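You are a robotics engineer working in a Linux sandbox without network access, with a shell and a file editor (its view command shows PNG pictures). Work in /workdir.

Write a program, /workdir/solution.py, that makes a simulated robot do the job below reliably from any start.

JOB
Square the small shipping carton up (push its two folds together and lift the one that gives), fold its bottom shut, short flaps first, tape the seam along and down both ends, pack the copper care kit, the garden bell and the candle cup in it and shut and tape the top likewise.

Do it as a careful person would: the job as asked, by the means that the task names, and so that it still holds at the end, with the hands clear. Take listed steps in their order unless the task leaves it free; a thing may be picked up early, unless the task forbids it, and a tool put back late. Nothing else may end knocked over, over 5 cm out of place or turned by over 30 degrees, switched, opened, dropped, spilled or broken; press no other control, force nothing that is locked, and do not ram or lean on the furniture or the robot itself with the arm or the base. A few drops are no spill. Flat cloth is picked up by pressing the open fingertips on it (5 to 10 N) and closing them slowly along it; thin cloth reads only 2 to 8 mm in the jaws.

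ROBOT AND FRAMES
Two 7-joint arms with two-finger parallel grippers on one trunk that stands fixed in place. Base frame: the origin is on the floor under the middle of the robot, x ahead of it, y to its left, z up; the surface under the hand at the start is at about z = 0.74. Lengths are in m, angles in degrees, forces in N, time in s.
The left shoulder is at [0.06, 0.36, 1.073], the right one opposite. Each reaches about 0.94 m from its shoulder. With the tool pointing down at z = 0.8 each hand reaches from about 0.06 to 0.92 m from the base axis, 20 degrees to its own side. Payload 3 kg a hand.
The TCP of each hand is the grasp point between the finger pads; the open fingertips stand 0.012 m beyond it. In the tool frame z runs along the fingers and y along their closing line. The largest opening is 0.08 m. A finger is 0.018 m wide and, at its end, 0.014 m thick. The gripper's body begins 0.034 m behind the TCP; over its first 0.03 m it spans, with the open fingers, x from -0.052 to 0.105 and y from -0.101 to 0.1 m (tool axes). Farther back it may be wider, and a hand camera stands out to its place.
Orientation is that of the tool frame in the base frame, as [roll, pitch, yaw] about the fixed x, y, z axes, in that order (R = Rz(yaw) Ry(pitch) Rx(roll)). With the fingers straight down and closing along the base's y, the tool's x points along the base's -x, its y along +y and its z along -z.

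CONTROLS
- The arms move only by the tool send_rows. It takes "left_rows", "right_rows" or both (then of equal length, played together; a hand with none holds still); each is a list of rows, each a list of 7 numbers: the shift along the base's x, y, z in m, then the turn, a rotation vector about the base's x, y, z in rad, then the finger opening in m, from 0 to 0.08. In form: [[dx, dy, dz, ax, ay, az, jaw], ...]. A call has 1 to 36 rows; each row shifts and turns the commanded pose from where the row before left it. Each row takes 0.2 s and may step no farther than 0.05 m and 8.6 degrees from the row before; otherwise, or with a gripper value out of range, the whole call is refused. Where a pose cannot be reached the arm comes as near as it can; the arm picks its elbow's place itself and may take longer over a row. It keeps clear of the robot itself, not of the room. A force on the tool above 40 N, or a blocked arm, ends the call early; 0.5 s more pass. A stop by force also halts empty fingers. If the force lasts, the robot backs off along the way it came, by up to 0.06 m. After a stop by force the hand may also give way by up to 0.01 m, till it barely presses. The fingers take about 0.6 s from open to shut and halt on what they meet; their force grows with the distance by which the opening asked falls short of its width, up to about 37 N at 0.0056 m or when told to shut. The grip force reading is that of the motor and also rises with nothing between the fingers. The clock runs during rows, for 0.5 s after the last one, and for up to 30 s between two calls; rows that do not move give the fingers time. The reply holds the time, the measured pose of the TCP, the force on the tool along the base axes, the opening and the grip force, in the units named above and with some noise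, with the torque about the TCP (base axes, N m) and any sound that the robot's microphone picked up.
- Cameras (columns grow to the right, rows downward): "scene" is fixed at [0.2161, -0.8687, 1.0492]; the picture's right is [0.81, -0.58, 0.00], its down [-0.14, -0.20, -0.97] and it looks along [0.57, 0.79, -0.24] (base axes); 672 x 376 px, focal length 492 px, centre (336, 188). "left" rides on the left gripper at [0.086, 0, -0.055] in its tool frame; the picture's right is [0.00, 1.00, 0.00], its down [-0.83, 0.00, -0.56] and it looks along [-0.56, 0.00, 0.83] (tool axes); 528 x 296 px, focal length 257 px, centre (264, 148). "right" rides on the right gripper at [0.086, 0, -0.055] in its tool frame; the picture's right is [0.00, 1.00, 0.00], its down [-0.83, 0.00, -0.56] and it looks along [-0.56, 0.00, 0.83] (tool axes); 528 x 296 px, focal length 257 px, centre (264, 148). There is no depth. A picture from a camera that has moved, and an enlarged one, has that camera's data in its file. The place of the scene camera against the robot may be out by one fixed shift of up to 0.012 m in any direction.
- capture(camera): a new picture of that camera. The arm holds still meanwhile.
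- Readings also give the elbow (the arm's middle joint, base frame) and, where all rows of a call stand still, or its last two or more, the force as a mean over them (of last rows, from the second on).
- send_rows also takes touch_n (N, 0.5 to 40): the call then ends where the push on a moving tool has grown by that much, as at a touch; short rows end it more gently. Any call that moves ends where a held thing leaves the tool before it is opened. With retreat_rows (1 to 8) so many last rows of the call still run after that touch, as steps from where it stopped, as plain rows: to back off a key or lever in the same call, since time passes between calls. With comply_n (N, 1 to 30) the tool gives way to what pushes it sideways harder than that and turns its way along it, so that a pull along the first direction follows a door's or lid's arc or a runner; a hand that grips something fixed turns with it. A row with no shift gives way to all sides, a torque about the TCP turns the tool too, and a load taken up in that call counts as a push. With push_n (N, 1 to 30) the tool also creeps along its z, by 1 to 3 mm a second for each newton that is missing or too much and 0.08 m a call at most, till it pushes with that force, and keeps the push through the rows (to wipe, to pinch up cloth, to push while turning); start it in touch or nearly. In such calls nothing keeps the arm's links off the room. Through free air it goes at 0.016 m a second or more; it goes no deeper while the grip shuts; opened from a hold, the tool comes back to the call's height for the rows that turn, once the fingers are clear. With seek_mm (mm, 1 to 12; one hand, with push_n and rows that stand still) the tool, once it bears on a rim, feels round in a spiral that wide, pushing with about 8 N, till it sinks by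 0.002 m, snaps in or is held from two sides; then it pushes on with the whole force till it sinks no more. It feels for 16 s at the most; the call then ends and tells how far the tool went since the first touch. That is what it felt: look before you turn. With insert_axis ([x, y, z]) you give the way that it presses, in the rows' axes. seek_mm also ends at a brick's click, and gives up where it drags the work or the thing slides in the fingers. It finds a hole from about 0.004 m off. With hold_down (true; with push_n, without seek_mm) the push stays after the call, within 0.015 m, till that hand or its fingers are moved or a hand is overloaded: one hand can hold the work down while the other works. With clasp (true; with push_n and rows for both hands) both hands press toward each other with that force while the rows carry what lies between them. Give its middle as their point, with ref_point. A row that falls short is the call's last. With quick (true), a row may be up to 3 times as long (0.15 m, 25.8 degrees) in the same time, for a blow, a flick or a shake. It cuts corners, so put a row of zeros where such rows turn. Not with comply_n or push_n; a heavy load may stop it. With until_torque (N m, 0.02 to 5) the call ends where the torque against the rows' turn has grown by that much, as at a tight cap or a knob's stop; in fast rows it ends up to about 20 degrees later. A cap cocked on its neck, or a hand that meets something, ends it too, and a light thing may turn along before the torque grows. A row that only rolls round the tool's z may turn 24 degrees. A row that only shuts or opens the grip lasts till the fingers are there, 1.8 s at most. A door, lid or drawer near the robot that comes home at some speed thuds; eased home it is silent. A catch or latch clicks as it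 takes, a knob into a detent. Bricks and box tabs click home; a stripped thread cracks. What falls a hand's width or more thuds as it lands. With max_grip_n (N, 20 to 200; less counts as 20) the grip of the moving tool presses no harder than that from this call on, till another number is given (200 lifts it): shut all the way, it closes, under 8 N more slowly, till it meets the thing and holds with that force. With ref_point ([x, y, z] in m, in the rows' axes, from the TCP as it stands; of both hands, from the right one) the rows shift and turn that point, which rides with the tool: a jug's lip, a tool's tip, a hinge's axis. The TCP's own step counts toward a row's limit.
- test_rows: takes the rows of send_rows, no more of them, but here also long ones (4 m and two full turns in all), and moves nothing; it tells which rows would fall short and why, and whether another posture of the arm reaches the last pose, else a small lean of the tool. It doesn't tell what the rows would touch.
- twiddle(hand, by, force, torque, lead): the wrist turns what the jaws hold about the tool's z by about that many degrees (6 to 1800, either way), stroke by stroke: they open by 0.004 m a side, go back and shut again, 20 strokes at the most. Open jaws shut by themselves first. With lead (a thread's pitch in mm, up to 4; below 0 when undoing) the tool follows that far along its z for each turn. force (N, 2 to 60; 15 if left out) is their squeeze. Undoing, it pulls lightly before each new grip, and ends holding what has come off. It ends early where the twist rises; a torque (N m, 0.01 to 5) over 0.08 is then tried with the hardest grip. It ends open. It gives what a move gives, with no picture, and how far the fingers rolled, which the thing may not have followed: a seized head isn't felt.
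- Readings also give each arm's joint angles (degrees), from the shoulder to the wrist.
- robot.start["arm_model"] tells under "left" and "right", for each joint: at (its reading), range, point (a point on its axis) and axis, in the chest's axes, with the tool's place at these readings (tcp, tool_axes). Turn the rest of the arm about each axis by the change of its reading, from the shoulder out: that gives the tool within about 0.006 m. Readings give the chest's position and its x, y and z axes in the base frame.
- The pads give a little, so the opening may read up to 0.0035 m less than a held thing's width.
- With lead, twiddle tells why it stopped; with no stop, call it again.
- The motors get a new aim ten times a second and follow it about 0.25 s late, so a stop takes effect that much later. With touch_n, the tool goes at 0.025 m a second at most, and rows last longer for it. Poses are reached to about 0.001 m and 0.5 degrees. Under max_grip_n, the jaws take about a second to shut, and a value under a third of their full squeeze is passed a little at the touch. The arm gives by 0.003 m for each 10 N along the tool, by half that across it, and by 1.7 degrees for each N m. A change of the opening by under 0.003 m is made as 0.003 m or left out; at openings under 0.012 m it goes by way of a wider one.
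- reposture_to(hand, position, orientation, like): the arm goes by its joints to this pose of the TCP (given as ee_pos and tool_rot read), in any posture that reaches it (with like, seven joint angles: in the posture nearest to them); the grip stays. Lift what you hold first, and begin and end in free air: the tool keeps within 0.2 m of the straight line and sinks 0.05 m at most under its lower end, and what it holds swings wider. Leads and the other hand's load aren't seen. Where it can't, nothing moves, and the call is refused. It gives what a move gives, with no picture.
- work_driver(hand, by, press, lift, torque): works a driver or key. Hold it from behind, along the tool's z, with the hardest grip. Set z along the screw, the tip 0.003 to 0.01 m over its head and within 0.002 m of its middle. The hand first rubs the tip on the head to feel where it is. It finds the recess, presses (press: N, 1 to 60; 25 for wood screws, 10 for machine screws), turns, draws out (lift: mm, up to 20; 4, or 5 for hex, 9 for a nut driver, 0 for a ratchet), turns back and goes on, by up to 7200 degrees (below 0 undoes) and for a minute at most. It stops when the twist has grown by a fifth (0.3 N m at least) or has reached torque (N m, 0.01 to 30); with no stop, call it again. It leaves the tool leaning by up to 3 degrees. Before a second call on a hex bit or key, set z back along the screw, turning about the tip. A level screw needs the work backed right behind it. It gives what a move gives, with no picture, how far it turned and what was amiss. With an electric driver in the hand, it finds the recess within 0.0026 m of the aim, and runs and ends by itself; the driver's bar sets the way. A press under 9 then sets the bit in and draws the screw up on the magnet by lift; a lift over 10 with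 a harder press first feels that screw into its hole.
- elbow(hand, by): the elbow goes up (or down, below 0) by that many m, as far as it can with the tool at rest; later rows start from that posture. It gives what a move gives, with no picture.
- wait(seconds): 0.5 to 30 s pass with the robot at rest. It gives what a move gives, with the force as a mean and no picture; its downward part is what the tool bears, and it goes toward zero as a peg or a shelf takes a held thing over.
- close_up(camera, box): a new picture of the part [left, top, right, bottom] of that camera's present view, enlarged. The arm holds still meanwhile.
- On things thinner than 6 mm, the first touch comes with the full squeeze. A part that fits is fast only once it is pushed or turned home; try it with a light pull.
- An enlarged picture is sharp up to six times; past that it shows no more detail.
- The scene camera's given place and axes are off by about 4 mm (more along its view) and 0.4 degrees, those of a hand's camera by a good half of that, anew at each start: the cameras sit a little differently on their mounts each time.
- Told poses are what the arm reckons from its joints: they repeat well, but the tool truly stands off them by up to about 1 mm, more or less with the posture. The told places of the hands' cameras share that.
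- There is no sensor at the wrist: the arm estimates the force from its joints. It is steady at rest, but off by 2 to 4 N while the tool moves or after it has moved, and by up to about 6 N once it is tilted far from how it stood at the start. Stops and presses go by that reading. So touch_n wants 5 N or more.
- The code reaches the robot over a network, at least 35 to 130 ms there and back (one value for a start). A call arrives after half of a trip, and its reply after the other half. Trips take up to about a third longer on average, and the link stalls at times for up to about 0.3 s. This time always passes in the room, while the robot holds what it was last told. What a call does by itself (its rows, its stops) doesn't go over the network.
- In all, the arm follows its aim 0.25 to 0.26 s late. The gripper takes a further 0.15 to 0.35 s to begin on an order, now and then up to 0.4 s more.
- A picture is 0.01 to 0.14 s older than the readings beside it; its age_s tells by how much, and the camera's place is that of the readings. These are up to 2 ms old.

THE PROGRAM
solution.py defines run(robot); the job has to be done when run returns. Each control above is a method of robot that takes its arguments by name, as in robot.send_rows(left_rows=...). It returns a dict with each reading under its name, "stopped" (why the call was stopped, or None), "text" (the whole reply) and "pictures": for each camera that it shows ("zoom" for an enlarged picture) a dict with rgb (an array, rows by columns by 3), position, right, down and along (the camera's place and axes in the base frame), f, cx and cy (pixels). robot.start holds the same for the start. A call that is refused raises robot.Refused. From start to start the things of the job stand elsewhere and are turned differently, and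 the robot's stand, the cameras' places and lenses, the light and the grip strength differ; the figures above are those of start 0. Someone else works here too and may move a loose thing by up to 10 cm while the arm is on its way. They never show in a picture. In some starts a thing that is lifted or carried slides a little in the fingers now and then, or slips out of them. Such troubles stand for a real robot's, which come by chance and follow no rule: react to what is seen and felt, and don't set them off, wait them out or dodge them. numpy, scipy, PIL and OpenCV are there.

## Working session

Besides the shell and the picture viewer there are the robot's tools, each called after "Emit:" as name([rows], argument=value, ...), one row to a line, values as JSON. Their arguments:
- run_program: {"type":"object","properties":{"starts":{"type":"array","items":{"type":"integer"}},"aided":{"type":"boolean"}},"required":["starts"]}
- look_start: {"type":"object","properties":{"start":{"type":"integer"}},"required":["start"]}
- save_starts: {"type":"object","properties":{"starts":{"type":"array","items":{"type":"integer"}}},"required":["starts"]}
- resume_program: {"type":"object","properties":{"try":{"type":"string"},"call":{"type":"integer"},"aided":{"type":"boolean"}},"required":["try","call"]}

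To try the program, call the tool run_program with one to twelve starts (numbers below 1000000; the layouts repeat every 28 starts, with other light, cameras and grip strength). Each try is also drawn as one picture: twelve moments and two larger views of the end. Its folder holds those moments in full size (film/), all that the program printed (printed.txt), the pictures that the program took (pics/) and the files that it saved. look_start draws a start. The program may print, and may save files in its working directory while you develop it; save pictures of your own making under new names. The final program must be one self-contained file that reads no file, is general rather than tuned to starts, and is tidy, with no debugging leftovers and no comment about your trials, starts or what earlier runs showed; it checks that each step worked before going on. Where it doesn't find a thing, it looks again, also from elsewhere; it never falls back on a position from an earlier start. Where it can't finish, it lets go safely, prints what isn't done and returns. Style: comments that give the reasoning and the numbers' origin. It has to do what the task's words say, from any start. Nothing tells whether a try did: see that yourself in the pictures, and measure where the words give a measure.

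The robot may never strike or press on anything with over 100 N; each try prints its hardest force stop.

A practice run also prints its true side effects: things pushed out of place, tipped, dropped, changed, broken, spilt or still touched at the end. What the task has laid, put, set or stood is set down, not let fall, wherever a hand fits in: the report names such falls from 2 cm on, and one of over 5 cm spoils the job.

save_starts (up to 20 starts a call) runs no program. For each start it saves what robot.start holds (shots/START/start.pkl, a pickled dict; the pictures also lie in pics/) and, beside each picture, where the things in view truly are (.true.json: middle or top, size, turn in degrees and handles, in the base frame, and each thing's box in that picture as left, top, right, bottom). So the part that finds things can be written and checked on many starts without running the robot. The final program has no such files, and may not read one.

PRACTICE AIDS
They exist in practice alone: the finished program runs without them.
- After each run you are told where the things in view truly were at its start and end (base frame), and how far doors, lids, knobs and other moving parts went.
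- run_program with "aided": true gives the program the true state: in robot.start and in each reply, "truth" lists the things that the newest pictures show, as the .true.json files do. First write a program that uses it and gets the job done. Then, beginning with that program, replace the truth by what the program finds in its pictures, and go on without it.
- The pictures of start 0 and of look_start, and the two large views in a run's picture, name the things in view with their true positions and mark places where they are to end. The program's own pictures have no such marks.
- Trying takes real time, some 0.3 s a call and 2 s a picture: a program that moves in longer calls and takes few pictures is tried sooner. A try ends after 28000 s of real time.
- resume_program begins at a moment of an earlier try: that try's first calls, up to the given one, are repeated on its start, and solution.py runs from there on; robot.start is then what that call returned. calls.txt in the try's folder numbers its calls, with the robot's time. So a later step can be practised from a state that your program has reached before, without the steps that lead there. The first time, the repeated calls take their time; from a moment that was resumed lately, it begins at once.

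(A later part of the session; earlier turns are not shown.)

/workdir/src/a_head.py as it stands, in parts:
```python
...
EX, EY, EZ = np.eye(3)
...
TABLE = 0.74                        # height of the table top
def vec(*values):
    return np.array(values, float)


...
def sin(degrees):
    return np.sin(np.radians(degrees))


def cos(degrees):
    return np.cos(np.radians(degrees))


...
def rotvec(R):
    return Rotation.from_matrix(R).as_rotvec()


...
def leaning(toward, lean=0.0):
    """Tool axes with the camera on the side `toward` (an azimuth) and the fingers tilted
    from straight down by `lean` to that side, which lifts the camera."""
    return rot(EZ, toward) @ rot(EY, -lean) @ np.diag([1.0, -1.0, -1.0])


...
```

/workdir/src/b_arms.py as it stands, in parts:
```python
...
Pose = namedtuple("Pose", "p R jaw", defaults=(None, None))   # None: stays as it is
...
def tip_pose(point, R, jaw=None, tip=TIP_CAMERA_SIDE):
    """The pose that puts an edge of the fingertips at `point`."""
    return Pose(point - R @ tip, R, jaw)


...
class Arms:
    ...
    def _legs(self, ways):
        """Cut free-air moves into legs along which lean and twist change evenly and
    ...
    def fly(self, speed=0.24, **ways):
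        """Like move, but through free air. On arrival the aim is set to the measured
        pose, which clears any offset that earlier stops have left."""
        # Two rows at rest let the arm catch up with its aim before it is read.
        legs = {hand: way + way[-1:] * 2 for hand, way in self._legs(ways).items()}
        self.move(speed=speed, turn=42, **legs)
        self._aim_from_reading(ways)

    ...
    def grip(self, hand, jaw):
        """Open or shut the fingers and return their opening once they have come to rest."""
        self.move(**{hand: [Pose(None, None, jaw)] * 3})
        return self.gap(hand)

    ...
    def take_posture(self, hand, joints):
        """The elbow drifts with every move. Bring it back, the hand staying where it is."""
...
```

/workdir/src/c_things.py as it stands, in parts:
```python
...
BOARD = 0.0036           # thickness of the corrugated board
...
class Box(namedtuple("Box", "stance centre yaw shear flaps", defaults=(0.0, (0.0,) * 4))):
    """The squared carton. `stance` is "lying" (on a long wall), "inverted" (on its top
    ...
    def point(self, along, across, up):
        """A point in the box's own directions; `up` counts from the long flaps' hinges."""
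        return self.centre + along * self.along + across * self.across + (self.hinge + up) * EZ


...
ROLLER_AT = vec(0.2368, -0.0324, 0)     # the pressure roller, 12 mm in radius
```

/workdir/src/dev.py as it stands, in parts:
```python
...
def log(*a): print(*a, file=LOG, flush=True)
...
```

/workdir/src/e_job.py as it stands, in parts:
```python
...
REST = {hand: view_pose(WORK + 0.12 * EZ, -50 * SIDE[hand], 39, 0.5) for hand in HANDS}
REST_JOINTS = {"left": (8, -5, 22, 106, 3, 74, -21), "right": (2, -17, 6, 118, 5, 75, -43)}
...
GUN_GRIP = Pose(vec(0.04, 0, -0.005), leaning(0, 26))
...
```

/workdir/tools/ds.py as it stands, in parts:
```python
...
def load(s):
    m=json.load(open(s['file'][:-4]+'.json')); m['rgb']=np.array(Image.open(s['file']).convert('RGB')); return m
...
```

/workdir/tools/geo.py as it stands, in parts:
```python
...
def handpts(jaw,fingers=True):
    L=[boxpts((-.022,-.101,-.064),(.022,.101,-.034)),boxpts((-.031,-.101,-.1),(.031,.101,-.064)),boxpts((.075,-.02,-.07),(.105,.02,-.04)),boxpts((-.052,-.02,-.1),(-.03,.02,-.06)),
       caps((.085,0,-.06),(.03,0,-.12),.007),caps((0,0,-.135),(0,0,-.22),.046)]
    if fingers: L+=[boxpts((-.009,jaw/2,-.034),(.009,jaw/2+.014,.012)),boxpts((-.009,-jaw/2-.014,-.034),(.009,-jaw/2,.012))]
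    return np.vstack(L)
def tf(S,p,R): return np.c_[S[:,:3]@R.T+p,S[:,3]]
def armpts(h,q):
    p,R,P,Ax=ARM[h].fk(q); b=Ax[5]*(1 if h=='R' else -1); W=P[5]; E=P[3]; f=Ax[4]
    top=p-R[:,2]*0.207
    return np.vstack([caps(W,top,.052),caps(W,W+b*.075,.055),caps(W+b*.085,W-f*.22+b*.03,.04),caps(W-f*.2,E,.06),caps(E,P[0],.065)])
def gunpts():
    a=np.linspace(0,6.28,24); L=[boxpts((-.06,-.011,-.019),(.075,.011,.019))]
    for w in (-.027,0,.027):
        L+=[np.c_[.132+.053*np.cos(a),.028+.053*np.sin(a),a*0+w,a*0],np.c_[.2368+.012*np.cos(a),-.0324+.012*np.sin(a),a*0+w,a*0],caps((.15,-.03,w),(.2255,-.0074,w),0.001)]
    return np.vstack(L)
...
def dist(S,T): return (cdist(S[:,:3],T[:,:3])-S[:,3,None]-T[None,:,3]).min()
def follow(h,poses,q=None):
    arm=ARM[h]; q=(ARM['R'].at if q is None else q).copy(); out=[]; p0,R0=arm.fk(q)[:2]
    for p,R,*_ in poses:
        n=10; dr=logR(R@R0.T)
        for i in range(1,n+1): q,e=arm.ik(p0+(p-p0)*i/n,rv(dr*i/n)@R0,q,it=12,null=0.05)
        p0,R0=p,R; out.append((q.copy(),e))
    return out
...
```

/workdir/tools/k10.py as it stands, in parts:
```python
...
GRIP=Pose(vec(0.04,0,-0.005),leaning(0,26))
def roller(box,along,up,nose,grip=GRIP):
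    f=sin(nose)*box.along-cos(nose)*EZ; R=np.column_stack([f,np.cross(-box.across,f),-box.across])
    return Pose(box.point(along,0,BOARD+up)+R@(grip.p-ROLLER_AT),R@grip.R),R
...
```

```bash
cd /workdir && cat src/dev.py tools/build.py ex/t1.py tools/lg.sh tools/lj.sh tools/ds.py
```

```text
# ======================= development only =======================
import pickle, base64, traceback, sys
np.set_printoptions(precision=4, suppress=True, linewidth=200)
LOG = open('log.txt', 'w')
def log(*a): print(*a, file=LOG, flush=True)
def fm(v, n=1): return '(' + ' '.join(f'{x:.{n}f}' for x in v) + ')'
class Spy:
    """counts calls, logs readings, keeps the truth"""
    def __init__(s, robot, n0):
        s.r = robot; s.start = robot.start; s.Refused = robot.Refused; s.n = n0; s.truth = {}; s.shots = []; s.step = ''; s.job = None; s.fresh = {}
    def __getattr__(s, name):
        f = getattr(s.r, name)
        def call(**kw):
            s.n += 1
            r = f(**kw)
            fr = sys._getframe(1); who = []
            while fr:
                if isinstance(fr.f_locals.get('self'), Job) and fr.f_code.co_name not in ('both', 'both_fly', '<lambda>'): who.append(f'{fr.f_code.co_name}:{fr.f_lineno}')
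                fr = fr.f_back
            who = who[0] if who else ''
            for t in r.get('truth') or []:
                k = t['name'].replace('small shipping carton', 'c').strip(); s.truth[k] = t; s.fresh[k] = s.n
            if name in ('capture', 'close_up'):
                a = s.job.arms
                s.shots.append(dict(n=s.n, cam=kw['camera'], step=s.step, who=who, truth=r.get('truth'), poses={h: tuple(a.pose(h)) for h in HANDS}))
            elif 'left_ee_pos' in r:
                hs = [h for h in HANDS if h + '_rows' in kw or kw.get('hand') == h] or HANDS
                extra = [l for l in r['text'].split('\n') if not l.startswith(('left_', 'right_', 'chest', 'time', 'left joints', 'right joints', 'stops so far'))]
                if name != 'test_rows':
                    log(f"{s.n} [{r['time']:.0f}] {who}", *[f"{h[0].upper()} p{fm(r[h+'_ee_pos'],3)} F{fm(r[h+'_ft_force'],0)} {'T'+fm(r[h+'_torque'],2)+' ' if DEV.get('T') else ''}g{r[h+'_finger_gap']*1000:.1f}{'/%.0f' % r[h+'_grip_force'] if DEV.get('T') else ''} q{fm(r[h+'_joint angles'],0)}" for h in hs], ' | '.join(extra)[:300])
            return r
        return call
NAMES = {'kit': 'copper care kit', 'bell': 'garden bell', 'cup': 'candle cup'}
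def true_flat(T):
    t = T['c']; yaw = wrap(t['yaw'] + 180)
    return Flat(at_height(vec(*t['centre']) - 0.075 * heading(yaw), TABLE), yaw)
def true_box(T, guess):
    F = vec(*T['c']['centre']); yaw = guess.yaw + wrap(T['c']['yaw'] - guess.yaw, 180)
    s = heading(yaw); n = EZ if guess.stance == 'lying' else heading(yaw + 90)
    toleft = -heading(T['c']['yaw'])
    W = {k: vec(*T[f'c {k} wall']['centre']) for k in ('left', 'right', 'back') if f'c {k} wall' in T}
    th = next((T[f'c {k} wall']['now'] if k != 'back' else 180 - T[f'c {k} wall']['now'] for k in W), 90.0)
    sg = np.sign(((next(iter(W.values())) if W else guess.centre + 0.07 * EZ) - F) @ n)
    lp = sg * n * sin(th) - toleft * cos(th)
    cs = [F + HALF_SHORT * lp] + [w + {'left': -HALF_LONG * toleft, 'right': HALF_LONG * toleft, 'back': -HALF_SHORT * lp}[k] for k, w in W.items()]
    c = np.mean(cs, 0); shear = np.degrees(np.arcsin(sg * lp @ s))
    end = 'top' if guess.stance == 'upright' else 'bottom'
    names = ['left', 'right'][::int(np.sign(toleft @ s))] + ['back', 'front'][::int(sg)]
    return Box(guess.stance, at_height(c, TABLE), yaw, shear, tuple(T.get(f'c {w} {end} flap', {}).get('now', g) for w, g in zip(names, guess.flaps)))
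def true_good(T, name):
    t = T[NAMES[name]]
    return Good(name, at_height(t['centre'], TABLE), t['yaw'] if name == 'kit' else 0.0, SIZE[name])
def true_gun(T):
    t = T['red tape gun']; return Gun(vec(*t['handles'][0]), rot(EZ, t['yaw']))
def sbox(b): return f'{b.stance} {fm(b.centre[:2],4)} yaw {b.yaw:.1f} shear {b.shear:.1f} flaps {fm(b.flaps,0)}'
class TruthEyes:
    def __init__(s, robot, arms): s.r = robot; s.arms = arms; s.mount = None
    def shoot(s, *hands): return [s.r.capture(camera=h) for h in hands]
    def need(s, *keys):
        if 'c' not in s.r.truth and keys[0] == 'c':
            s.r.capture(camera='scene')
            if 'c' not in s.r.truth: s.arms.fly(right=view_pose(vec(0.72, -0.25, 0.74), 0, 22, 0.4)); s.shoot('right')
        if any(s.r.n - s.r.fresh.get(k, -99) > 1 for k in keys): s.r.capture(camera='scene')
        for k in keys:
            if s.r.n - s.r.fresh.get(k, -99) > 7: log('   STALE', k)
        return s.r.truth
    def find_table(s, pics): return 0.56, s.find_flat(pics).centre[1] + 0.075 + 0.52
    def find_flat(s, pics, guess=None):
        f = true_flat(s.need('c')); log('   flat', f); return f
    calibrate = find_flat
    def confirm_flat(s, pics, guess): pass
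    def confirm_box(s, pics, guess): pass
    def find_box(s, pics, guess):
        s.need('c'); T = {k: t for k, t in s.r.truth.items() if s.r.n - s.r.fresh[k] < 4 or k == 'c'}; b = true_box(T, guess); log('   box', sbox(b), 'tilt', T['c']['tilt']); return b
    def find_good(s, name, pics, guess=None):
        T = s.need(NAMES[name]); g = true_good(T, name); log('   good', g.name, g.centre, g.yaw, T[NAMES[name]]['tilt']); return g
    def find_gun(s, pics, guess=None):
        if 'red tape gun' not in s.r.truth:
            s.arms.fly(right=view_pose(vec(0.72, -0.6, 0.74), 0, 22, 0.4)); s.shoot('right')
        return true_gun(s.need('red tape gun'))
    def find_grip(s, pics, guess):
        t = s.need('red tape gun')['red tape gun']; p, R, _ = s.arms.pose('right'); G = R @ guess.R.T; o = p - G @ guess.p
        log('   grip H', (G.T @ (vec(*t['handles'][0]) - o) * 1000).round(1), 'C', (G.T @ (vec(*t['centre']) - o) * 1000).round(1)); return guess
def plain(v):
    if hasattr(v, '_fields'): return ('NT', type(v).__name__, [plain(x) for x in v])
    if isinstance(v, dict): return {k: plain(x) for k, x in v.items()}
    return v
def unplain(v):
    if isinstance(v, tuple) and len(v) == 3 and isinstance(v[0], str) and v[0] == 'NT': return globals()[v[1]](*[unplain(x) for x in v[2]])
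    if isinstance(v, dict): return {k: unplain(x) for k, x in v.items()}
    return v
if DEV.get('truth'): Eyes = TruthEyes
def run(robot):
    st = pickle.loads(base64.b64decode(DEV['state'])) if DEV.get('state') else None
    spy = Spy(robot, st['n'] if st else 0); job = spy.job = Job(spy); states = {}
    if st:
        job.__dict__.update(unplain(st['job'])); job.eyes.mount = st['mount']
        for h in HANDS: job.arms.aim[h] = job.arms.aim[h]._replace(jaw=st['jaw'][h])
    try:
        if DEV.get('exp'):
            spy.n = DEV.get('n', spy.n); i = -1; experiment(job, spy)
        for i, (name, step) in enumerate(job.steps()):
            if DEV.get('exp') or st and i < st['i']: continue
            states[i] = dict(i=i, n=spy.n, mount=job.eyes.mount, jaw={h: job.arms.aim[h].jaw for h in HANDS}, job=plain({k: v for k, v in job.__dict__.items() if k not in ('arms', 'eyes')}))
            if i >= DEV.get('stop', 99): break
            spy.step = f'{i} {name}'; log(f'== {i} {name} (call {spy.n})')
            step()
        print('ok', i, 'calls', spy.n)
    except Exception as e:
        print('FAILED', spy.step, 'call', spy.n, repr(e)[:150]); log(traceback.format_exc())
    pickle.dump(dict(states=states, shots=spy.shots), open('dev.pkl', 'wb'))
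#!/usr/bin/env python3
"""build.py [truth] [stop=N] [from=RUN:STEP] [final]"""
import sys,glob,pickle,base64,os
os.chdir('/workdir'); a=sys.argv[1:]; DEV={}
for x in a:
    if x.startswith('stop='): DEV['stop']=int(x[5:])
    elif x.startswith('from='):
        r,i=x[5:].split(':'); d=glob.glob(f'runs/{r}*')[0]; st=pickle.load(open(d+'/dev.pkl','rb'))['states'][int(i)]
        DEV['state']=base64.b64encode(pickle.dumps(st)).decode(); print('resume',os.path.basename(d),'call',st['n'])
    elif x.startswith('exp='): EXP=open(x[4:]).read(); DEV['exp']=True
    elif '=' in x: DEV[x.split('=')[0]]=eval(x.split('=')[1])
    else: DEV[x]=True
s=''.join(open(f).read() for f in sorted(glob.glob('src/[a-y]_*.py')))
if not DEV.get('final'): s+=f'\nDEV={DEV!r}\n'+open('src/dev.py').read()
if DEV.get('exp'): s+=EXP
compile(s,'solution.py','exec'); open('solution.py','w').write(s)
def mkroller(box,grip=GUN_GRIP):
    def roller(along, up, nose=0.0):
        forward = sin(nose) * box.along - cos(nose) * EZ
        R = np.column_stack([forward, np.cross(-box.across, forward), -box.across])
        return Pose(box.point(along, 0, BOARD + up) + R @ (grip.p - ROLLER_AT), R @ grip.R)
    return roller
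def experiment(job,spy):
    a=job.arms; a.aim['right']=a.aim['right']._replace(jaw=0.0)
    box=job.eyes.find_box(None,job.box); roller=mkroller(box)
    for x in (0.13,0.124,0.120,0.116,0.112,0.108,0.104,0.10,0.095,0.09):
        a.move(right=roller(x,-0.055),speed=0.02); log('  x',x)
    job.eyes.find_box(None,job.box); job.eyes.find_grip(None,GUN_GRIP)
    spy.capture(camera='scene')
    for z in (-0.04,-0.025,-0.01):
        a.move(right=roller(0.10,z),speed=0.02); log('  z',z)
    job.eyes.find_box(None,job.box)
#!/bin/bash
# log of a run: lg.sh [run-prefix] [from-regex] ; joints dropped unless Q=1
cd /workdir; d=$(ls -d runs/${1:-}* | tail -1)
if [ -n "$2" ]; then sed -n "/$2/,\$p" $d/log.txt; else cat $d/log.txt; fi | if [ -z "$Q" ]; then sed -E 's/ q\([^)]*\)//g'; else cat; fi | sed -E 's/0\.([0-9]{3})/.\1/g' | cut -c1-260
#!/bin/bash
/workdir/tools/lg.sh "$@" | paste -s -d' ' | sed -E 's/ ([0-9]+ \[)/\n\1/g; s/experiment:[0-9]+//g; s/  +/ /g'
import glob,pickle,json,os,re,numpy as np
from PIL import Image
def shots(run):
    d=glob.glob(f'/workdir/runs/{run}*')[0] if not os.path.isdir(run) else run
    S=pickle.load(open(d+'/dev.pkl','rb'))['shots']
    F=sorted((f for f in glob.glob(d+'/pics/*.png') if not os.path.basename(f).startswith('000_')),key=lambda f:int(os.path.basename(f).split('_')[0]))
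    F=F[len(F)-len(S):]
    for s,f in zip(S,F):
        assert s['cam'] in f or 'zoom' in f,(s['cam'],f); s['file']=f; s['run']=os.path.basename(d)
    return S
def load(s):
    m=json.load(open(s['file'][:-4]+'.json')); m['rgb']=np.array(Image.open(s['file']).convert('RGB')); return m
if __name__=='__main__':
    import sys; from mont import mont
    S=shots(sys.argv[1])
    if len(sys.argv)==2: print(' '.join(f"{s['n']}{s['cam'][0]}" for s in S))
    else:
        T=[s for n in sys.argv[4:] for s in S if s['n']==int(n)]
        mont([s['file'] for s in T],'/workdir/v/a.png',int(sys.argv[2]),float(sys.argv[3]),[f"{s['n']} {s['cam']} {s['who']}" for s in T])
```

```bash
cd /workdir && sed -n 288,318p src/e_job.py; cat tools/k10.py tools/kin.py; ls runs | tail -30; ls
```

```text
        # The left fold lies on the table, the right one 8 mm higher. 8 mm of squeeze on
        # each side gives the friction that lifts it.
        arms.move(left=tip("left", 0.119, 0.0019), right=tip("right", -0.269, 0.0098), speed=0.08)
        arms.move(left=tip("left", 0.102, 0.0019), right=tip("right", -0.252, 0.0098), speed=0.02)
        arms.move(left=[tip("left", across, 0.0019) for across in (0.102, 0.102, 0.106, 0.110, 0.114)],
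                  right=[arc(*s) for s in ((5.5, -0.008), (10.5, -0.006), (15.5, -0.003), (20.5, -0.001), (30, 0))],
                  speed=0.04)
        # The left short wall comes up too; the left hand leans away from it.
        arms.move(left=tip("left", 0.121, 0.0025, 33, TIP_CAMERA_SIDE), speed=0.03)
        arms.move(right=[arc(*s) for s in ((45, -0.001), (60, -0.002), (75, -0.003), (90, -0.006), (97, -0.01))],
                  speed=0.08)
        arms.move(left=[tip("left", 0.15, 0.03, 33, TIP_CAMERA_SIDE), tip("left", 0.2, 0.12, 33, TIP_CAMERA_SIDE),
                        tip("left", 0.27, 0.27, 20, TIP_CAMERA_SIDE)], speed=0.1)
        # Folded card springs back by some 40 degrees, so it is held that far past square.
        arms.move(right=[arc(110, -0.006), arc(126, -0.006)], speed=0.1)
        arms.wait(20)
        arms.move(right=[arc(110, -0.003), arc(90, 0), arc(70, 0.02), arc(70, 0.1)], speed=0.12)
        self.rest()
        self.look_at_box(Box("lying", middle + 0.03 * heading(flat.yaw), flat.yaw))

    # ----- moving the box --------------------------------------------------------------
    def turn_between_hands(self, start, axis, half, goal, steps):
        """Clasp two opposite walls with the open fingertips and roll the box about the
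        line between them (azimuth `axis`), carrying the middle of that line from `start`
        to `goal` and the line itself onto y. Steps are (roll, tilt, height), where tilt
        raises the wrists over the line."""
        def pose(hand, step, gap, rise=0.0):
            roll, tilt, height = steps[step]
            share = np.clip((step % len(steps) - 1) / (len(steps) - 3), 0, 1)
            yaw = axis + share * wrap(90 - axis)
            R = rot(heading(yaw), roll) @ leaning(yaw if hand == "left" else yaw + 180, tilt - 90)
import sys; sys.path.insert(0,'/workdir/tools')
import geo; from geo import ARM,follow,rep,armpts,handpts,gunpts,tf,dist
for f in ('a_head','b_arms','c_things'): exec(open(f'/workdir/src/{f}.py').read())
GRIP=Pose(vec(0.04,0,-0.005),leaning(0,26))
def roller(box,along,up,nose,grip=GRIP):
    f=sin(nose)*box.along-cos(nose)*EZ; R=np.column_stack([f,np.cross(-box.across,f),-box.across])
    return Pose(box.point(along,0,BOARD+up)+R@(grip.p-ROLLER_AT),R@grip.R),R
def test(psi,c,stance,th0=45,verbose=False):
    box=Box(stance,vec(*c,TABLE),psi)
    path=[(0.136,-0.055,-th0),(0.118,-0.005,-th0),(0.10,0.008,-30),(0.02,0.008,-10),(-0.045,0.008,0),(-0.11,0.008,14),(-0.123,0,50),(-0.115,-0.046,64)]
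    P=[roller(box,*p) for p in path]
    q0=np.radians([-10,45,10,70,20,70,-90])
    pre=Pose(vec(0.7,-0.4,1.08),P[0][0].R)
    Q=follow('R',[pre]+[p[0] for p in P],q0)[1:]
    strad=tip_pose(box.point(-0.08,0,0),leaning(psi+180,-30)); 
    out=[]
    qs,es=follow('L',[strad],np.radians([8,-5,22,106,3,74,-21]))[0]
    side=tip_pose(box.point(0.02,0.06,0.0036),leaning(psi+90,-SL))
    qh,eh=follow('L',[side],qs)[0]
    def L(p,q): return np.vstack([tf(handpts(0.06),p.p,p.R),armpts('L',q)])
    ds=[]
    for k,((p,G),(q,e)) in enumerate(zip(P,Q)):
        Rr=np.vstack([tf(handpts(0.022),p.p,p.R),armpts('R',q),tf(gunpts(),p.p-G@GRIP.p,G)])
        d=[dist(Rr,L(strad,qs))] if k<=3 else []
        if k>=3: d.append(dist(Rr,L(side,qh)))
        ds.append(min(d))
        if verbose: print(rep('R',str(k),q,e),np.round(d,3))
    m=[np.degrees(np.minimum(q-ARM['R'].lim[:,0],ARM['R'].lim[:,1]-q)) for q,e in Q]
    r=[np.linalg.norm(ARM['R'].fk(q)[2][5]-ARM['R'].fk(q)[2][0]) for q,e in Q]
    print(f"psi{psi} c{c} {stance[:3]} R: e{max(e for q,e in Q)*1000:.0f} m{np.min(m):.0f}(j{np.argmin(m)%7+1}@{np.argmin(m)//7}) r{max(r):.2f} d{np.round(np.array(ds)*1000).astype(int)} |",rep('L','st',qs,es)[7:28],'|',rep('L','sd',qh,eh)[7:28])
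SL=40
if __name__=='__main__':
  test(0,(0.68,-0.1),'inverted',0); test(0,(0.68,-0.1),'upright',0)
  for psi in (-30,-40,-50):
    for c in ((0.66,-0.1),(0.66,-0.04),(0.64,-0.07)):
        for st in ('inverted','upright'): test(psi,c,st)
import numpy as np,pickle
from scipy.spatial.transform import Rotation as Rot
from scipy.optimize import least_squares
def rod(a,t):
    x,y,z=a;K=np.array([[0,-z,y],[z,0,-x],[-y,x,0]]);return np.eye(3)+np.sin(t)*K+(1-np.cos(t))*K@K
class Arm:
    def __init__(s,m,chest=(0,0,1.073)):
        s.at=np.radians(m['at']);s.lim=np.radians(m['range']);s.pt=np.array(m['point'])+chest
        s.ax=np.array(m['axis']);s.ax/=np.linalg.norm(s.ax,axis=1)[:,None]
        s.tcp=np.array(m['tcp'])+chest;s.R=Rot.from_matrix(np.array(m['tool_axes']).T).as_matrix()
    def fk(s,q):
        R=np.eye(3);t=np.zeros(3);P=[];Ax=[]
        for i in range(7):
            P.append(R@s.pt[i]+t);Ax.append(R@s.ax[i])
            Ri=rod(s.ax[i],q[i]-s.at[i]);t=R@(s.pt[i]-Ri@s.pt[i])+t;R=R@Ri
        return R@s.tcp+t,R@s.R,np.array(P),np.array(Ax)
    def ik(s,p,R,q0,it=60,null=0.1):
        q=q0.copy();mid=s.lim.mean(1);half=(s.lim[:,1]-s.lim[:,0])/2
        for k in range(it):
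            pp,RR,P,Ax=s.fk(q)
            e=np.r_[p-pp,0.3*Rot.from_matrix(R@RR.T).as_rotvec()]
            if np.linalg.norm(e)<2e-4 and k>3:break
            J=np.vstack([np.cross(Ax,pp-P).T,0.3*Ax.T])
            Jp=J.T@np.linalg.inv(J@J.T+1e-4*np.eye(6))
            u=(q-mid)/half
            dq=Jp@e+(np.eye(7)-Jp@J)@(-null*u**5)
            n=np.abs(dq).max()
            if n>0.3:dq*=0.3/n
            q=np.clip(q+dq,s.lim[:,0]+0.01,s.lim[:,1]-0.01)
        return q,np.linalg.norm(e)
    def best(s,p,R,n=12,seed=0):
        rng=np.random.default_rng(seed);out=[]
        for k in range(n):
            q0=s.at if k==0 else s.at+rng.normal(0,1,7)*[.5,.4,.7,.4,1.2,.7,1.5]
            q0=np.clip(q0,s.lim[:,0]+.1,s.lim[:,1]-.1)
            q,e=s.ik(p,R,q0)
            if e<1e-3:
                m=np.minimum(q-s.lim[:,0],s.lim[:,1]-q).min();out.append((np.degrees(m),np.degrees(q)))
        out.sort(key=lambda x:-x[0]);return out
st=pickle.load(open('/workdir/shots/0/start.pkl','rb'))
ARM={'L':Arm(st['arm_model']['left']),'R':Arm(st['arm_model']['right'])}
if __name__=='__main__':
    np.set_printoptions(precision=4,suppress=True)
    print(ARM['R'].fk(np.radians([-19.4,38.4,-7,85.2,4.5,57.2,-28.5]))[:2])
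    for h in 'LR':
        print(ARM[h].fk(np.radians([0,0,0,90,0,90,0])))
039_start20
040_start20
041_start20
042_start20
043_start20
044_start20
045_start20
046_start20
047_start20
048_start20
049_start0
049_start13
049_start15
049_start17
049_start21
049_start22
049_start25
049_start26
049_start3
049_start5
049_start7
049_start9
050_start13
051_start13
052_start13
053_start13
054_start13
055_start13
056_start13
057_start13
__pycache__
ex
pics
runs
shots
solution.py
src
start0
tools
v
```

```bash
cd /workdir && Q=1 tools/lg.sh 055 | head -60; tools/lg.sh 056; tools/lg.sh 057
```

```text
== 9 tape the bottom (call 114)
115 [217] hold_seam:764 L p(.603 -.099 1.041) F(3 -1 1) g80 q(28 22 17 101 -40 42 69) 
118 [219] hold_seam:766 L p(.605 -.099 .958) F(1 -0 7) g69 q(30 28 13 103 -48 34 78) 
119 [221] hold_seam:767 L p(.604 -.099 .943) F(1 -1 17) g59 q(31 30 12 103 -50 33 80) 
   box inverted (.6820 -.0995) yaw 0.0 shear 2.6 flaps (94 96 90 90) tilt 90
122 [225] take_gun:773 R p(.741 -.710 1.000) F(-1 -0 -0) g80 q(-20 51 -10 52 -1 81 -71) 
124 [229] take_gun:776 R p(.728 -.648 .864) F(-0 -0 1) g50 q(-39 40 16 104 -18 13 -178) 
126 [230] take_gun:779 R p(.728 -.649 .774) F(0 -1 1) g50 q(-36 51 11 99 -21 6 -176) 
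127 [232] take_gun:780 R p(.727 -.650 .765) F(-2 -1 6) g50 q(-36 52 11 98 -21 6 -176) 
128 [233] take_gun:781 R p(.728 -.650 .765) F(-2 -0 5) g22 q(-36 52 11 98 -21 6 -176) 
130 [236] take_gun:784 R p(.727 -.649 .883) F(1 -0 -4) g22 q(-41 38 17 104 -18 14 -178) 
131 [242] tape:811 R p(.850 -.234 1.072) F(3 0 -2) g22 q(-15 61 27 43 41 83 -98) 
   grip H [ 0.7 -0.2 -3.3] C [94.8 17.3 -0.1]
134 [244] tape:814 R p(.850 -.095 1.071) F(2 1 -1) g22 q(-4 63 29 41 40 73 -92) 
135 [246] tape:816 R p(.831 -.095 1.071) F(7 1 -3) g23 q(-8 54 30 57 43 67 -98) 
136 [249] tape:817 R p(.814 -.095 1.137) F(3 1 3) g22 q(-10 48 31 59 44 70 -93) heard: rip
137 [252] tape:818 R p(.734 -.094 1.136) F(4 2 4) g22 q(-18 30 35 88 53 64 -102) heard: rip, rip, rip
138 [254] tape:821 L p(.574 -.098 .983) F(4 -1 -2) g60 q(31 22 14 108 -47 36 78) 
139 [257] tape:822 L p(.703 -.038 .978) F(1 -1 1) g60 q(-19 55 60 90 -12 38 -63) 
140 [259] tape:823 L p(.702 -.038 .949) F(1 -0 2) g60 q(-18 56 58 91 -12 36 -64) 
141 [260] tape:824 L p(.702 -.039 .943) F(-0 1 20) g60 q(-18 57 58 91 -12 36 -64) 
142 [263] tape:825 R p(.670 -.095 1.136) F(4 1 9) g22 q(-23 17 38 104 61 63 -108) heard: rip, rip
143 [264] tape:826 R p(.670 -.095 1.136) F(4 1 9) g22 q(-23 17 38 104 61 63 -108) right hand out of reach, approached as far as the arm can: row 1
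144 [269] tape:827 R p(.551 -.095 1.136) F(1 0 -2) g22 q(-25 -10 37 130 81 65 -130) heard: rip, rip, rip
145 [276] tape:829 R p(.429 -.095 1.081) F(3 2 -2) g22 q(-14 -34 37 160 116 64 -178) 
146 [282] tape:829 R p(.406 -.094 .998) F(1 2 -1) g24 q(-25 -27 52 167 133 71 -208) 
147 [287] tape:834 R p(.474 -.095 1.195) F(4 1 -3) g23 q(-26 -33 35 141 89 75 -130) 
148 [288] tape:835 L p(.702 .011 .993) F(1 -1 -0) g60 q(-27 52 64 96 -11 40 -64) 
149 [290] rest:402 L p(.536 .072 1.201) F(2 -0 3) g80 q(-47 -15 70 105 17 76 -30) 
150 [293] rest:405 L p(.536 .072 1.201) F(1 -2 0) g80 q(6 -5 23 106 4 74 -21) 
   grip H [ 2.6  1.7 -3. ] C [97.1 13.8  1. ]
152 [298] put_gun_back:790 R p(.727 -.649 .911) F(0 1 -4) g22 q(-30 33 7 106 2 16 -192) heard: snap
153 [300] put_gun_back:791 R p(.728 -.649 .776) F(0 -0 -3) g22 q(-30 50 7 100 -1 4 -191) 
154 [301] put_gun_back:792 R p(.728 -.650 .766) F(1 -0 -3) g22 q(-30 51 7 99 -1 4 -190) 
155 [303] put_gun_back:793 R p(.728 -.650 .768) F(1 0 3) g50 q(-30 51 7 99 -1 4 -190) 
156 [304] put_gun_back:794 R p(.728 -.649 .914) F(0 0 0) g50 q(-32 33 9 105 -1 16 -190) 
157 [309] rest:402 R p(.536 -.272 1.202) F(1 -1 -0) g80 q(-18 -18 23 118 11 76 -48) 
158 [310] rest:405 R p(.536 -.272 1.202) F(0 -0 0) g80 q(1 -16 7 118 6 75 -43) 
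   box inverted (.6815 -.0945) yaw 0.0 shear 2.6 flaps (94 96 90 90) tilt 90
== 10 turn the box over (call 160)
161 [314] turn_between_hands:632 L p(.681 .030 .899) F(1 -3 -0) g50 q(-0 39 23 100 62 44 -121) R p(.681 -.218 .899) F(3 -0 2) g50 q(-1 32 2 106 64 63 -132) 
164 [315] turn_between_hands:634 L p(.681 .014 .840) F(0 -1 0) g50 q(2 47 24 97 63 40 -125) R p(.681 -.203 .841) F(2 1 2) g50 q(0 39 2 104 68 60 -136) 
165 [317] turn_between_hands:635 L p(.682 -.001 .840) F(2 6 1) g50 q(3 48 24 95 63 39 -124) R p(.682 -.189 .840) F(2 -6 2) g50 q(1 39 3 104 68 59 -136) 
166 [325] turn_between_hands:636 L p(.680 -.006 .922) F(-1 4 1) g50 q(-4 40 30 102 91 46 6) R p(.680 -.192 .924) F(3 -6 2) g50 q(-4 32 4 111 87 70 5) 
167 [327] turn_between_hands:636 L p(.681 -.006 .876) F(0 5 3) g50 q(4 44 22 96 72 46 52) R p(.681 -.194 .876) F(3 -5 1) g50 q(1 37 1 104 72 67 43) 
168 [328] turn_between_hands:637 L p(.681 -.006 .844) F(-1 7 2) g50 q(4 48 22 94 72 45 49) R p(.682 -.194 .845) F(3 -7 3) g50 q(1 40 1 103 73 66 40) 
169 [330] turn_between_hands:638 L p(.680 .008 .844) F(0 -3 3) g50 q(3 47 21 96 72 46 48) R p(.681 -.208 .845) F(2 1 1) g50 q(1 40 -1 103 73 68 40) 
170 [331] turn_between_hands:639 L p(.681 .054 1.044) F(1 -1 0) g50 q(-2 24 20 103 67 57 64) R p(.680 -.253 1.044) F(2 2 0) g50 q(-2 20 -4 105 65 79 56) 
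171 [336] rest:402 L p(.536 .071 1.202) F(2 -2 1) g80 q(6 -5 24 105 4 74 -21) R p(.537 -.271 1.202) F(0 0 -0) g80 q(7 -16 2 118 4 74 -42) 
   box upright (.6770 -.1000) yaw 0.0 shear -2.6 flaps (0 -0 1 1) tilt 90
== 11 spread the top's long flaps (call 173)
174 [339] spread_long_flaps:725 L p(.677 -.029 .998) F(2 -1 1) g60 q(6 33 28 91 9 47 -68) R p(.677 -.172 .999) F(1 0 0) g60 q(8 19 4 107 30 53 -96) 
177 [340] spread_long_flaps:727 L p(.677 -.054 .923) F(1 -0 1) g60 q(9 41 27 90 8 40 -67) R p(.677 -.146 .922) F(0 0 2) g60 q(10 26 6 108 32 44 -98) 
178 [343] spread_long_flaps:728 L p(.678 .020 .846) F(2 4 9) g60 q(2 44 27 99 9 32 -77) R p(.677 -.221 .845) F(1 -2 8) g60 q(5 32 4 110 36 40 -110) 
179 [345] spread_long_flaps:729 L p(.676 -.008 .989) F(1 -1 1) g60 q(2 32 30 95 10 45 -70) R p(.677 -.192 .988) F(1 0 1) g60 q(6 19 4 108 30 53 -98) 
180 [348] rest:402 L p(.536 .072 1.201) F(2 -0 2) g80 q(3 -5 26 106 4 74 -21) R p(.536 -.273 1.201) F(-0 -0 -0) g80 q(5 -16 3 118 5 74 -43) 
   box upright (.6760 -.1000) yaw 0.0 shear -2.6 flaps (0 -0 -60 -60) tilt 90
== 12 pack the goods (call 182)
183 [351] look_at_goods:515 L p(.608 .119 1.197) F(3 -1 3) g80 q(4 16 22 78 -1 98 26) 
   good kit [0.6   .277 0.74 ] 90.0 0
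   STALE c left wall
Traceback (most recent call last):
  File "solution.py", line 993, in run
    spy.n = DEV.get('n', spy.n); i = -1; experiment(job, spy)
                                         ~~~~~~~~~~^^^^^^^^^^
  File "solution.py", line 1012, in experiment
    box=job.eyes.find_box(None,job.box); roller=mkroller(box)
  File "solution.py", line 966, in find_box
    T = s.need('c', 'c left wall', 'c right wall'); b = true_box(T, guess); log('   box', sbox(b), 'tilt', T['c']['tilt']); return b
                                                        ~~~~~~~~^^^^^^^^^^
  File "solution.py", line 933, in true_box
    L, R, F = (vec(*T[k]['centre']) for k in ('c left wall', 'c right wall', 'c'))
    ^^^^^^^
  File "solution.py", line 933, in <genexpr>
    L, R, F = (vec(*T[k]['centre']) for k in ('c left wall', 'c right wall', 'c'))
                    ~^^^
KeyError: 'c left wall'

   box inverted (.6820 -.1000) yaw 0.0 shear 2.6 flaps (94 96 90 90) tilt 90
136 [245]  R p(.845 -.095 1.072) F(3 1 -3) T(-0.44 0.27 0.31) g22.0/20 
  x 0.13
137 [246]  R p(.839 -.095 1.073) F(6 0 -3) T(-0.27 -0.18 0.30) g22.0/20 
  x .124
138 [247]  R p(.835 -.095 1.072) F(7 1 -4) T(-0.20 -0.21 0.24) g22.1/20 
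  x 0.12
139 [248]  R p(.832 -.095 1.072) F(7 1 -3) T(-0.11 -0.58 0.14) g22.4/20 
  x .116
140 [248]  R p(.828 -.094 1.073) F(7 1 -2) T(-0.29 -0.25 0.28) g22.8/20 heard: rip
  x .112
141 [249]  R p(.824 -.095 1.073) F(8 2 -3) T(-0.22 -0.25 0.20) g23.2/20 
  x .108
142 [250]  R p(.820 -.095 1.072) F(8 2 -3) T(-0.23 -0.49 0.08) g23.6/20 
  x .104
143 [251]  R p(.816 -.095 1.072) F(8 1 -3) T(-0.38 -0.47 0.26) g24.0/20 
  x 0.1
144 [252]  R p(.812 -.095 1.072) F(9 1 -2) T(-0.37 -0.43 0.40) g24.5/20 
  x .095
145 [252]  R p(.806 -.095 1.072) F(8 2 -4) T(0.00 -0.63 0.33) g25.1/20 
  x 0.09
   box inverted (.6820 -.1002) yaw 0.0 shear 2.6 flaps (94 96 90 90) tilt 90
   grip H [ 3.  -6.3 -4.2] C [92.6 26.   0.7]
147 [254]  R p(.815 -.094 1.086) F(4 0 -3) T(-0.37 0.15 0.22) g24.6/20 
  z -0.04
148 [255]  R p(.815 -.095 1.103) F(4 1 -3) T(-0.49 0.01 0.14) g24.5/20 
  z -.025
149 [257]  R p(.815 -.095 1.117) F(4 1 -4) T(-0.18 0.08 0.18) g24.4/20 
  z -0.01
   box inverted (.6820 -.1002) yaw 0.0 shear 2.6 flaps (94 96 90 90) tilt 90
```

```bash
cd /workdir && cat tools/geo.py; python3 - <<'E'
import pickle
for s in (0,13,20):
    st=pickle.load(open(f'/workdir/shots/{s}/start.pkl','rb')); print(s,list(st.keys())); 
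print(st['text'][:600])
E
grep -ho "g2[0-9.]*/[0-9.]*" runs/0*/log.txt runs/0*/printed.txt 2>/dev/null | cut -d/ -f2 | sort | uniq -c; ls runs | sed 's/.*_//' | sort | uniq -c
```

```text
import sys; sys.path.insert(0,'/workdir/tools')
from kin import *
from lib0 import *
def boxpts(lo,hi,st=0.012):
    g=[np.linspace(a,b,max(2,int((b-a)/st)+2)) for a,b in zip(lo,hi)]
    P=np.stack(np.meshgrid(*g,indexing='ij'),-1).reshape(-1,3)
    m=(np.isclose(P,lo)|np.isclose(P,hi)).any(1); return np.c_[P[m],np.zeros(m.sum())]
def caps(a,b,r,n=8): return np.c_[np.linspace(a,b,n),np.full(n,r)]
def handpts(jaw,fingers=True):
    L=[boxpts((-.022,-.101,-.064),(.022,.101,-.034)),boxpts((-.031,-.101,-.1),(.031,.101,-.064)),boxpts((.075,-.02,-.07),(.105,.02,-.04)),boxpts((-.052,-.02,-.1),(-.03,.02,-.06)),
       caps((.085,0,-.06),(.03,0,-.12),.007),caps((0,0,-.135),(0,0,-.22),.046)]
    if fingers: L+=[boxpts((-.009,jaw/2,-.034),(.009,jaw/2+.014,.012)),boxpts((-.009,-jaw/2-.014,-.034),(.009,-jaw/2,.012))]
    return np.vstack(L)
def tf(S,p,R): return np.c_[S[:,:3]@R.T+p,S[:,3]]
def armpts(h,q):
    p,R,P,Ax=ARM[h].fk(q); b=Ax[5]*(1 if h=='R' else -1); W=P[5]; E=P[3]; f=Ax[4]
    top=p-R[:,2]*0.207
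    return np.vstack([caps(W,top,.052),caps(W,W+b*.075,.055),caps(W+b*.085,W-f*.22+b*.03,.04),caps(W-f*.2,E,.06),caps(E,P[0],.065)])
def gunpts():
    a=np.linspace(0,6.28,24); L=[boxpts((-.06,-.011,-.019),(.075,.011,.019))]
    for w in (-.027,0,.027):
        L+=[np.c_[.132+.053*np.cos(a),.028+.053*np.sin(a),a*0+w,a*0],np.c_[.2368+.012*np.cos(a),-.0324+.012*np.sin(a),a*0+w,a*0],caps((.15,-.03,w),(.2255,-.0074,w),0.001)]
    return np.vstack(L)
from scipy.spatial.distance import cdist
def dist(S,T): return (cdist(S[:,:3],T[:,:3])-S[:,3,None]-T[None,:,3]).min()
def follow(h,poses,q=None):
    arm=ARM[h]; q=(ARM['R'].at if q is None else q).copy(); out=[]; p0,R0=arm.fk(q)[:2]
    for p,R,*_ in poses:
        n=10; dr=logR(R@R0.T)
        for i in range(1,n+1): q,e=arm.ik(p0+(p-p0)*i/n,rv(dr*i/n)@R0,q,it=12,null=0.05)
        p0,R0=p,R; out.append((q.copy(),e))
    return out
def rep(h,name,q,e):
    arm=ARM[h]; m=np.degrees(np.minimum(q-arm.lim[:,0],arm.lim[:,1]-q))
    W=arm.fk(q)[2]; return f"{name:6s}{h} e{e*1000:3.0f} m{m.min():3.0f}(j{m.argmin()+1}) r{np.linalg.norm(W[5]-W[0]):.2f} q{np.degrees(q).round().astype(int).tolist()}"
0 ['stopped', 'text', 'time', 'left_ee_pos', 'left_tool_rot', 'left_ft_force', 'left_torque', 'left_finger_gap', 'left_grip_force', 'left_joint angles', 'left_elbow', 'right_ee_pos', 'right_tool_rot', 'right_ft_force', 'right_torque', 'right_finger_gap', 'right_grip_force', 'right_joint angles', 'right_elbow', 'chest position', 'chest axes', 'pictures', 'arm_model']
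13 ['stopped', 'text', 'time', 'left_ee_pos', 'left_tool_rot', 'left_ft_force', 'left_torque', 'left_finger_gap', 'left_grip_force', 'left_joint angles', 'left_elbow', 'right_ee_pos', 'right_tool_rot', 'right_ft_force', 'right_torque', 'right_finger_gap', 'right_grip_force', 'right_joint angles', 'right_elbow', 'chest position', 'chest axes', 'pictures', 'arm_model']
20 ['stopped', 'text', 'time', 'left_ee_pos', 'left_tool_rot', 'left_ft_force', 'left_torque', 'left_finger_gap', 'left_grip_force', 'left_joint angles', 'left_elbow', 'right_ee_pos', 'right_tool_rot', 'right_ft_force', 'right_torque', 'right_finger_gap', 'right_grip_force', 'right_joint angles', 'right_elbow', 'chest position', 'chest axes', 'pictures', 'arm_model']
time: 0.0
left_ee_pos: [0.4932, 0.3122, 1.08]
left_tool_rot: [-180.0, 0.0, 180.0]
left_ft_force: [0.0, 0.0, 0.0]
left_torque: [0.0, 0.0, 0.0]
left_finger_gap: 0.0799
left_grip_force: 0.0
left_joint angles: [2.6, -19.8, 3.4, 138.3, 1.3, 61.4, 5.2]
left_elbow: [0.03, 0.356, 1.3979]
right_ee_pos: [0.5385, -0.1843, 1.0155]
right_tool_rot: [180.0, 0.0, -180.0]
right_ft_force: [0.0, 0.0, 0.0]
right_torque: [0.0, 0.0, 0.0]
right_finger_gap: 0.0799
right_grip_force: 0.2
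right_joint angles: [15.6, -2.7, 4.5, 130.4, 0.3, 52.2, 20.0]
right_elbow: [0.123, -0.3361, 1.393]
chest position: [0.0001, 0.0002, 1
     13 20
      6 start0
      9 start13
      1 start15
      1 start17
      1 start19
     39 start20
      1 start21
      1 start22
      1 start25
      1 start26
      1 start3
      1 start4
      1 start5
      1 start7
      1 start9
```

```bash
cd /workdir && cat > tools/k11.py <<'E'
import sys; sys.path.insert(0,'/workdir/tools')
from k10 import *
def Lp(p,q,j=0.06): return np.vstack([tf(handpts(j),p.p,p.R),armpts('L',q)])
def rr(h,q): W=ARM[h].fk(q)[2]; return np.linalg.norm(W[5]-W[0])
def study(psi,c,stance,th0,side):
    box=Box(stance,vec(*c,TABLE),psi)
    path=[(0.136,-0.055,-th0),(0.118,-0.005,-th0),(0.10,0.008,-25),(0.02,0.008,-10),(-0.045,0.008,0),(-0.11,0.008,14),(-0.123,0,50),(-0.115,-0.046,64)]
    P=[roller(box,*p) for p in path]
    best=None
    for q0 in ([-10,45,10,70,20,70,-90],[20,45,-30,70,50,70,-90],[-30,45,50,70,0,70,-90]):
        Q=follow('R',[Pose(vec(0.7,-0.4,1.08),P[0][0].R)]+[p[0] for p in P],np.radians(q0))[1:]
        e=max(e for q,e in Q)
        if best is None or e<best[0]: best=(e,Q)
    e,Q=best
    al,ac,tw,le=side
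    sp=tip_pose(box.point(al,ac,0.0036),leaning(psi+tw,-le))
    qh,eh=follow('L',[sp],np.radians([8,20,22,100,3,60,-21]))[0]
    ds=[dist(np.vstack([tf(handpts(0.022),p.p,p.R),armpts('R',q),tf(gunpts(),p.p-G@GRIP.p,G)]),Lp(sp,qh)) for (p,G),(q,_) in list(zip(P,Q))[3:]]
    ends=ARM['R'].best(P[-1][0].p,P[-1][0].R,n=10)
    print(psi,c,stance[:3],th0,f"R e{e*1000:.0f} r0 {rr('R',Q[0][0]):.3f} r1 {rr('R',Q[1][0]):.3f} endmargin {ends[0][0]:.0f} {ends[0][1].round()}" if ends else 'noend',f"| L e{eh*1000:.0f} r{rr('L',qh):.3f} d",np.round(np.array(ds)*1000).astype(int))
if __name__=='__main__':
  for psi,th in ((-25,30),(-30,35),(-35,40),(-40,45)):
    for c in ((0.65,-0.08),(0.67,-0.10)):
        for st in ('inverted','upright'): study(psi,c,st,th,(0.0,0.062,90,30))
E
time python3 tools/k11.py
```

```text
-25 (0.65, -0.08) inv 30 noend | L e0 r0.635 d [18 16 22 42 43]
-25 (0.65, -0.08) upr 30 noend | L e0 r0.633 d [11  9 21 42 43]
-25 (0.67, -0.1) inv 30 noend | L e0 r0.661 d [19 19 22 42 43]
-25 (0.67, -0.1) upr 30 noend | L e0 r0.660 d [15 12 22 42 43]
-30 (0.65, -0.08) inv 35 R e18 r0 0.703 r1 0.691 endmargin 9 [  11.   -1.   43.  146. -155.   46.  100.] | L e0 r0.650 d [19 20 22 42 43]
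-30 (0.65, -0.08) upr 35 R e66 r0 0.705 r1 0.689 endmargin 5 [  14.   13.   40.  147. -159.   60.   97.] | L e0 r0.648 d [19 18 22 42 43]
-30 (0.67, -0.1) inv 35 R e30 r0 0.719 r1 0.710 endmargin 3 [   9.   -2.   41.  146. -161.   45.  104.] | L e0 r0.676 d [19 20 22 42 43]
-30 (0.67, -0.1) upr 35 noend | L e0 r0.674 d [19 20 22 42 43]
-35 (0.65, -0.08) inv 40 R e1 r0 0.693 r1 0.680 endmargin 17 [  12.    4.   43.  142. -147.   49.   92.] | L e0 r0.664 d [19 20 22 42 43]
-35 (0.65, -0.08) upr 40 R e109 r0 0.698 r1 0.682 endmargin 12 [  17.   17.   39.  142. -152.   61.   92.] | L e0 r0.662 d [19 20 21 42 43]
-35 (0.67, -0.1) inv 40 R e9 r0 0.711 r1 0.699 endmargin 13 [  11.    3.   41.  142. -151.   47.   95.] | L e0 r0.691 d [19 20 22 42 43]
-35 (0.67, -0.1) upr 40 R e100 r0 0.715 r1 0.700 endmargin 8 [  15.   16.   37.  143. -156.   60.   95.] | L e0 r0.688 d [19 20 22 42 43]
-40 (0.65, -0.08) inv 45 R e0 r0 0.680 r1 0.667 endmargin 24 [  14.    9.   43.  137. -140.   52.   86.] | L e0 r0.679 d [19 20 21 34 43]
-40 (0.65, -0.08) upr 45 R e20 r0 0.686 r1 0.669 endmargin 19 [  20.   21.   38.  137. -145.   63.   88.] | L e0 r0.676 d [19 20 21 42 43]
-40 (0.67, -0.1) inv 45 R e0 r0 0.701 r1 0.688 endmargin 21 [  13.    8.   41.  138. -143.   50.   88.] | L e0 r0.705 d [19 20 21 24 43]
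-40 (0.67, -0.1) upr 45 R e26 r0 0.706 r1 0.689 endmargin 15 [  17.   20.   36.  138. -149.   61.   90.] | L e0 r0.703 d [19 20 21 28 43]
real	0m9.579s
user	0m9.089s
sys	0m0.233s
```

```bash
cd /workdir && cat > ex/t2.py <<'E'
def mkroller(box,grip=GUN_GRIP):
    def roller(along, up, nose=0.0):
        forward = sin(nose) * box.along - cos(nose) * EZ
        R = np.column_stack([forward, np.cross(-box.across, forward), -box.across])
        return Pose(box.point(along, 0, BOARD + up) + R @ (grip.p - ROLLER_AT), R @ grip.R)
    return roller
def test(job,spy,hand,way):
    rows, now = [], job.arms.aim[hand]
    for pose in way:
        rows.append([*map(float, np.r_[pose.p - now.p, rotvec(pose.R @ now.R.T)]), 0.0]); now = pose
    t=spy.test_rows(**{hand+'_rows':rows})['text']
    return 'OK' if 'every row is in reach' in t else t.replace('\n',' ')[:330]
def experiment(job,spy):
    a=job.arms
    a.fly(left=Pose(vec(0.45,0.45,1.2)))
    a.fly(right=REST['right']); a.take_posture('right',REST_JOINTS['right'])
    for psi,th in ((0,0),(-20,25),(-30,35),(-40,45),(-50,45),(-60,45)):
      for c in ((0.64,-0.08),(0.66,-0.08),(0.66,-0.14),(0.68,-0.10),(0.68,-0.18)):
        for st in ('inverted','upright'):
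            box=Box(st,vec(*c,TABLE),psi); r=mkroller(box)
            path=[(0.136,-0.055,-th),(0.118,-0.005,-th),(0.10,0.008,-th/3),(0.02,0.008,0),(-0.045,0.008,0),(-0.11,0.008,14),(-0.12,0.006,30),(-0.123,0,50),(-0.115,-0.02,58),(-0.115,-0.046,58)]
            P=[r(*p) for p in path]
            way=a._legs({'right':[Pose(vec(0.68,-0.42,1.1),P[0].R)]})['right']
            log(psi,c,st[:3],len(way),test(job,spy,'right',way+P))
E
python3 tools/build.py truth exp=ex/t2.py
```

```text
(no output)
```

Emit:
run_program(starts=[13], aided=true)

```text
start 13: the program ran to its end; ended at 9 s after 63 calls; force stops 0; side effects: none; picture: runs/058_start13/film.png
truly, at the start (base frame, m): small shipping carton middle [0.686, -0.186, 0.742], turned -65.0 degrees; copper care kit middle [0.888, 0.166, 0.756], turned 173.0 degrees; small shipping carton inside top [0.64, -0.206, 0.818], turned -65.0 degrees; garden bell middle [0.72, 0.054, 0.765], turned 139.0 degrees; candle cup middle [0.665, 0.185, 0.759], turned -45.0 degrees; small shipping carton back bottom flap middle [0.663, -0.361, 0.751], turned to 0.0 degrees (shut 90.0, open 0.0); small shipping carton front bottom flap middle [0.6, -0.225, 0.742], turned to 0.0 degrees (shut 90.0, open 0.0); small shipping carton left bottom flap middle [0.589, -0.191, 0.748], turned to 0.0 degrees (shut 90.0, open 0.0); small shipping carton right bottom flap middle [0.681, -0.391, 0.744], turned to -0.0 degrees (shut 90.0, open 0.0); small shipping carton back wall middle [0.748, -0.322, 0.751], turned to 178.0 degrees (shut 90.0, open 0.0); small shipping carton left wall middle [0.671, -0.154, 0.748], turned to 2.0 degrees (shut 90.0, open 0.0); small shipping carton right wall middle [0.763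, -0.354, 0.744], turned to 2.0 degrees (shut 90.0, open 0.0); small shipping carton back top flap middle [0.833, -0.283, 0.751], turned to 0.0 degrees (shut 90.0, open 0.0); small shipping carton front top flap middle [0.771, -0.146, 0.742], turned to 0.0 degrees (shut 90.0, open 0.0); small shipping carton left top flap middle [0.753, -0.116, 0.748], turned to 0.0 degrees (shut 90.0, open 0.0)
truly, at the end (base frame, m): small shipping carton middle [0.686, -0.186, 0.742], turned -65.0 degrees; copper care kit middle [0.888, 0.166, 0.756], turned 173.0 degrees; small shipping carton inside top [0.64, -0.206, 0.818], turned -65.0 degrees; garden bell middle [0.72, 0.054, 0.765], turned 139.0 degrees; candle cup middle [0.665, 0.185, 0.759], turned -45.0 degrees
truly, parts that move: small shipping carton back bottom flap turns from 90 (shut) to 0 (open) degrees: 0 at the start, 0 to 0 on the way, 0 at the end; small shipping carton front bottom flap turns from 90 (shut) to 0 (open) degrees: 0 at the start, 0 to 0 on the way, 0 at the end; small shipping carton left bottom flap turns from 90 (shut) to 0 (open) degrees: 0 at the start, 0 to 0 on the way, 0 at the end; small shipping carton right bottom flap turns from 90 (shut) to 0 (open) degrees: -0 at the start, -0 to -0 on the way, -0 at the end; small shipping carton back wall turns from 90 (shut) to 0 (open) degrees: 178 at the start, 178 to 178 on the way, 178 at the end; small shipping carton left wall turns from 90 (shut) to 0 (open) degrees: 2 at the start, 2 to 2 on the way, 2 at the end; small shipping carton right wall turns from 90 (shut) to 0 (open) degrees: 2 at the start, 2 to 2 on the way, 2 at the end; small shipping carton back top flap turns from 90 (shut) to 0 (open) degrees: 0 at the start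, 0 to 0 on the way, 0 at the end
ok 18 calls 63
```

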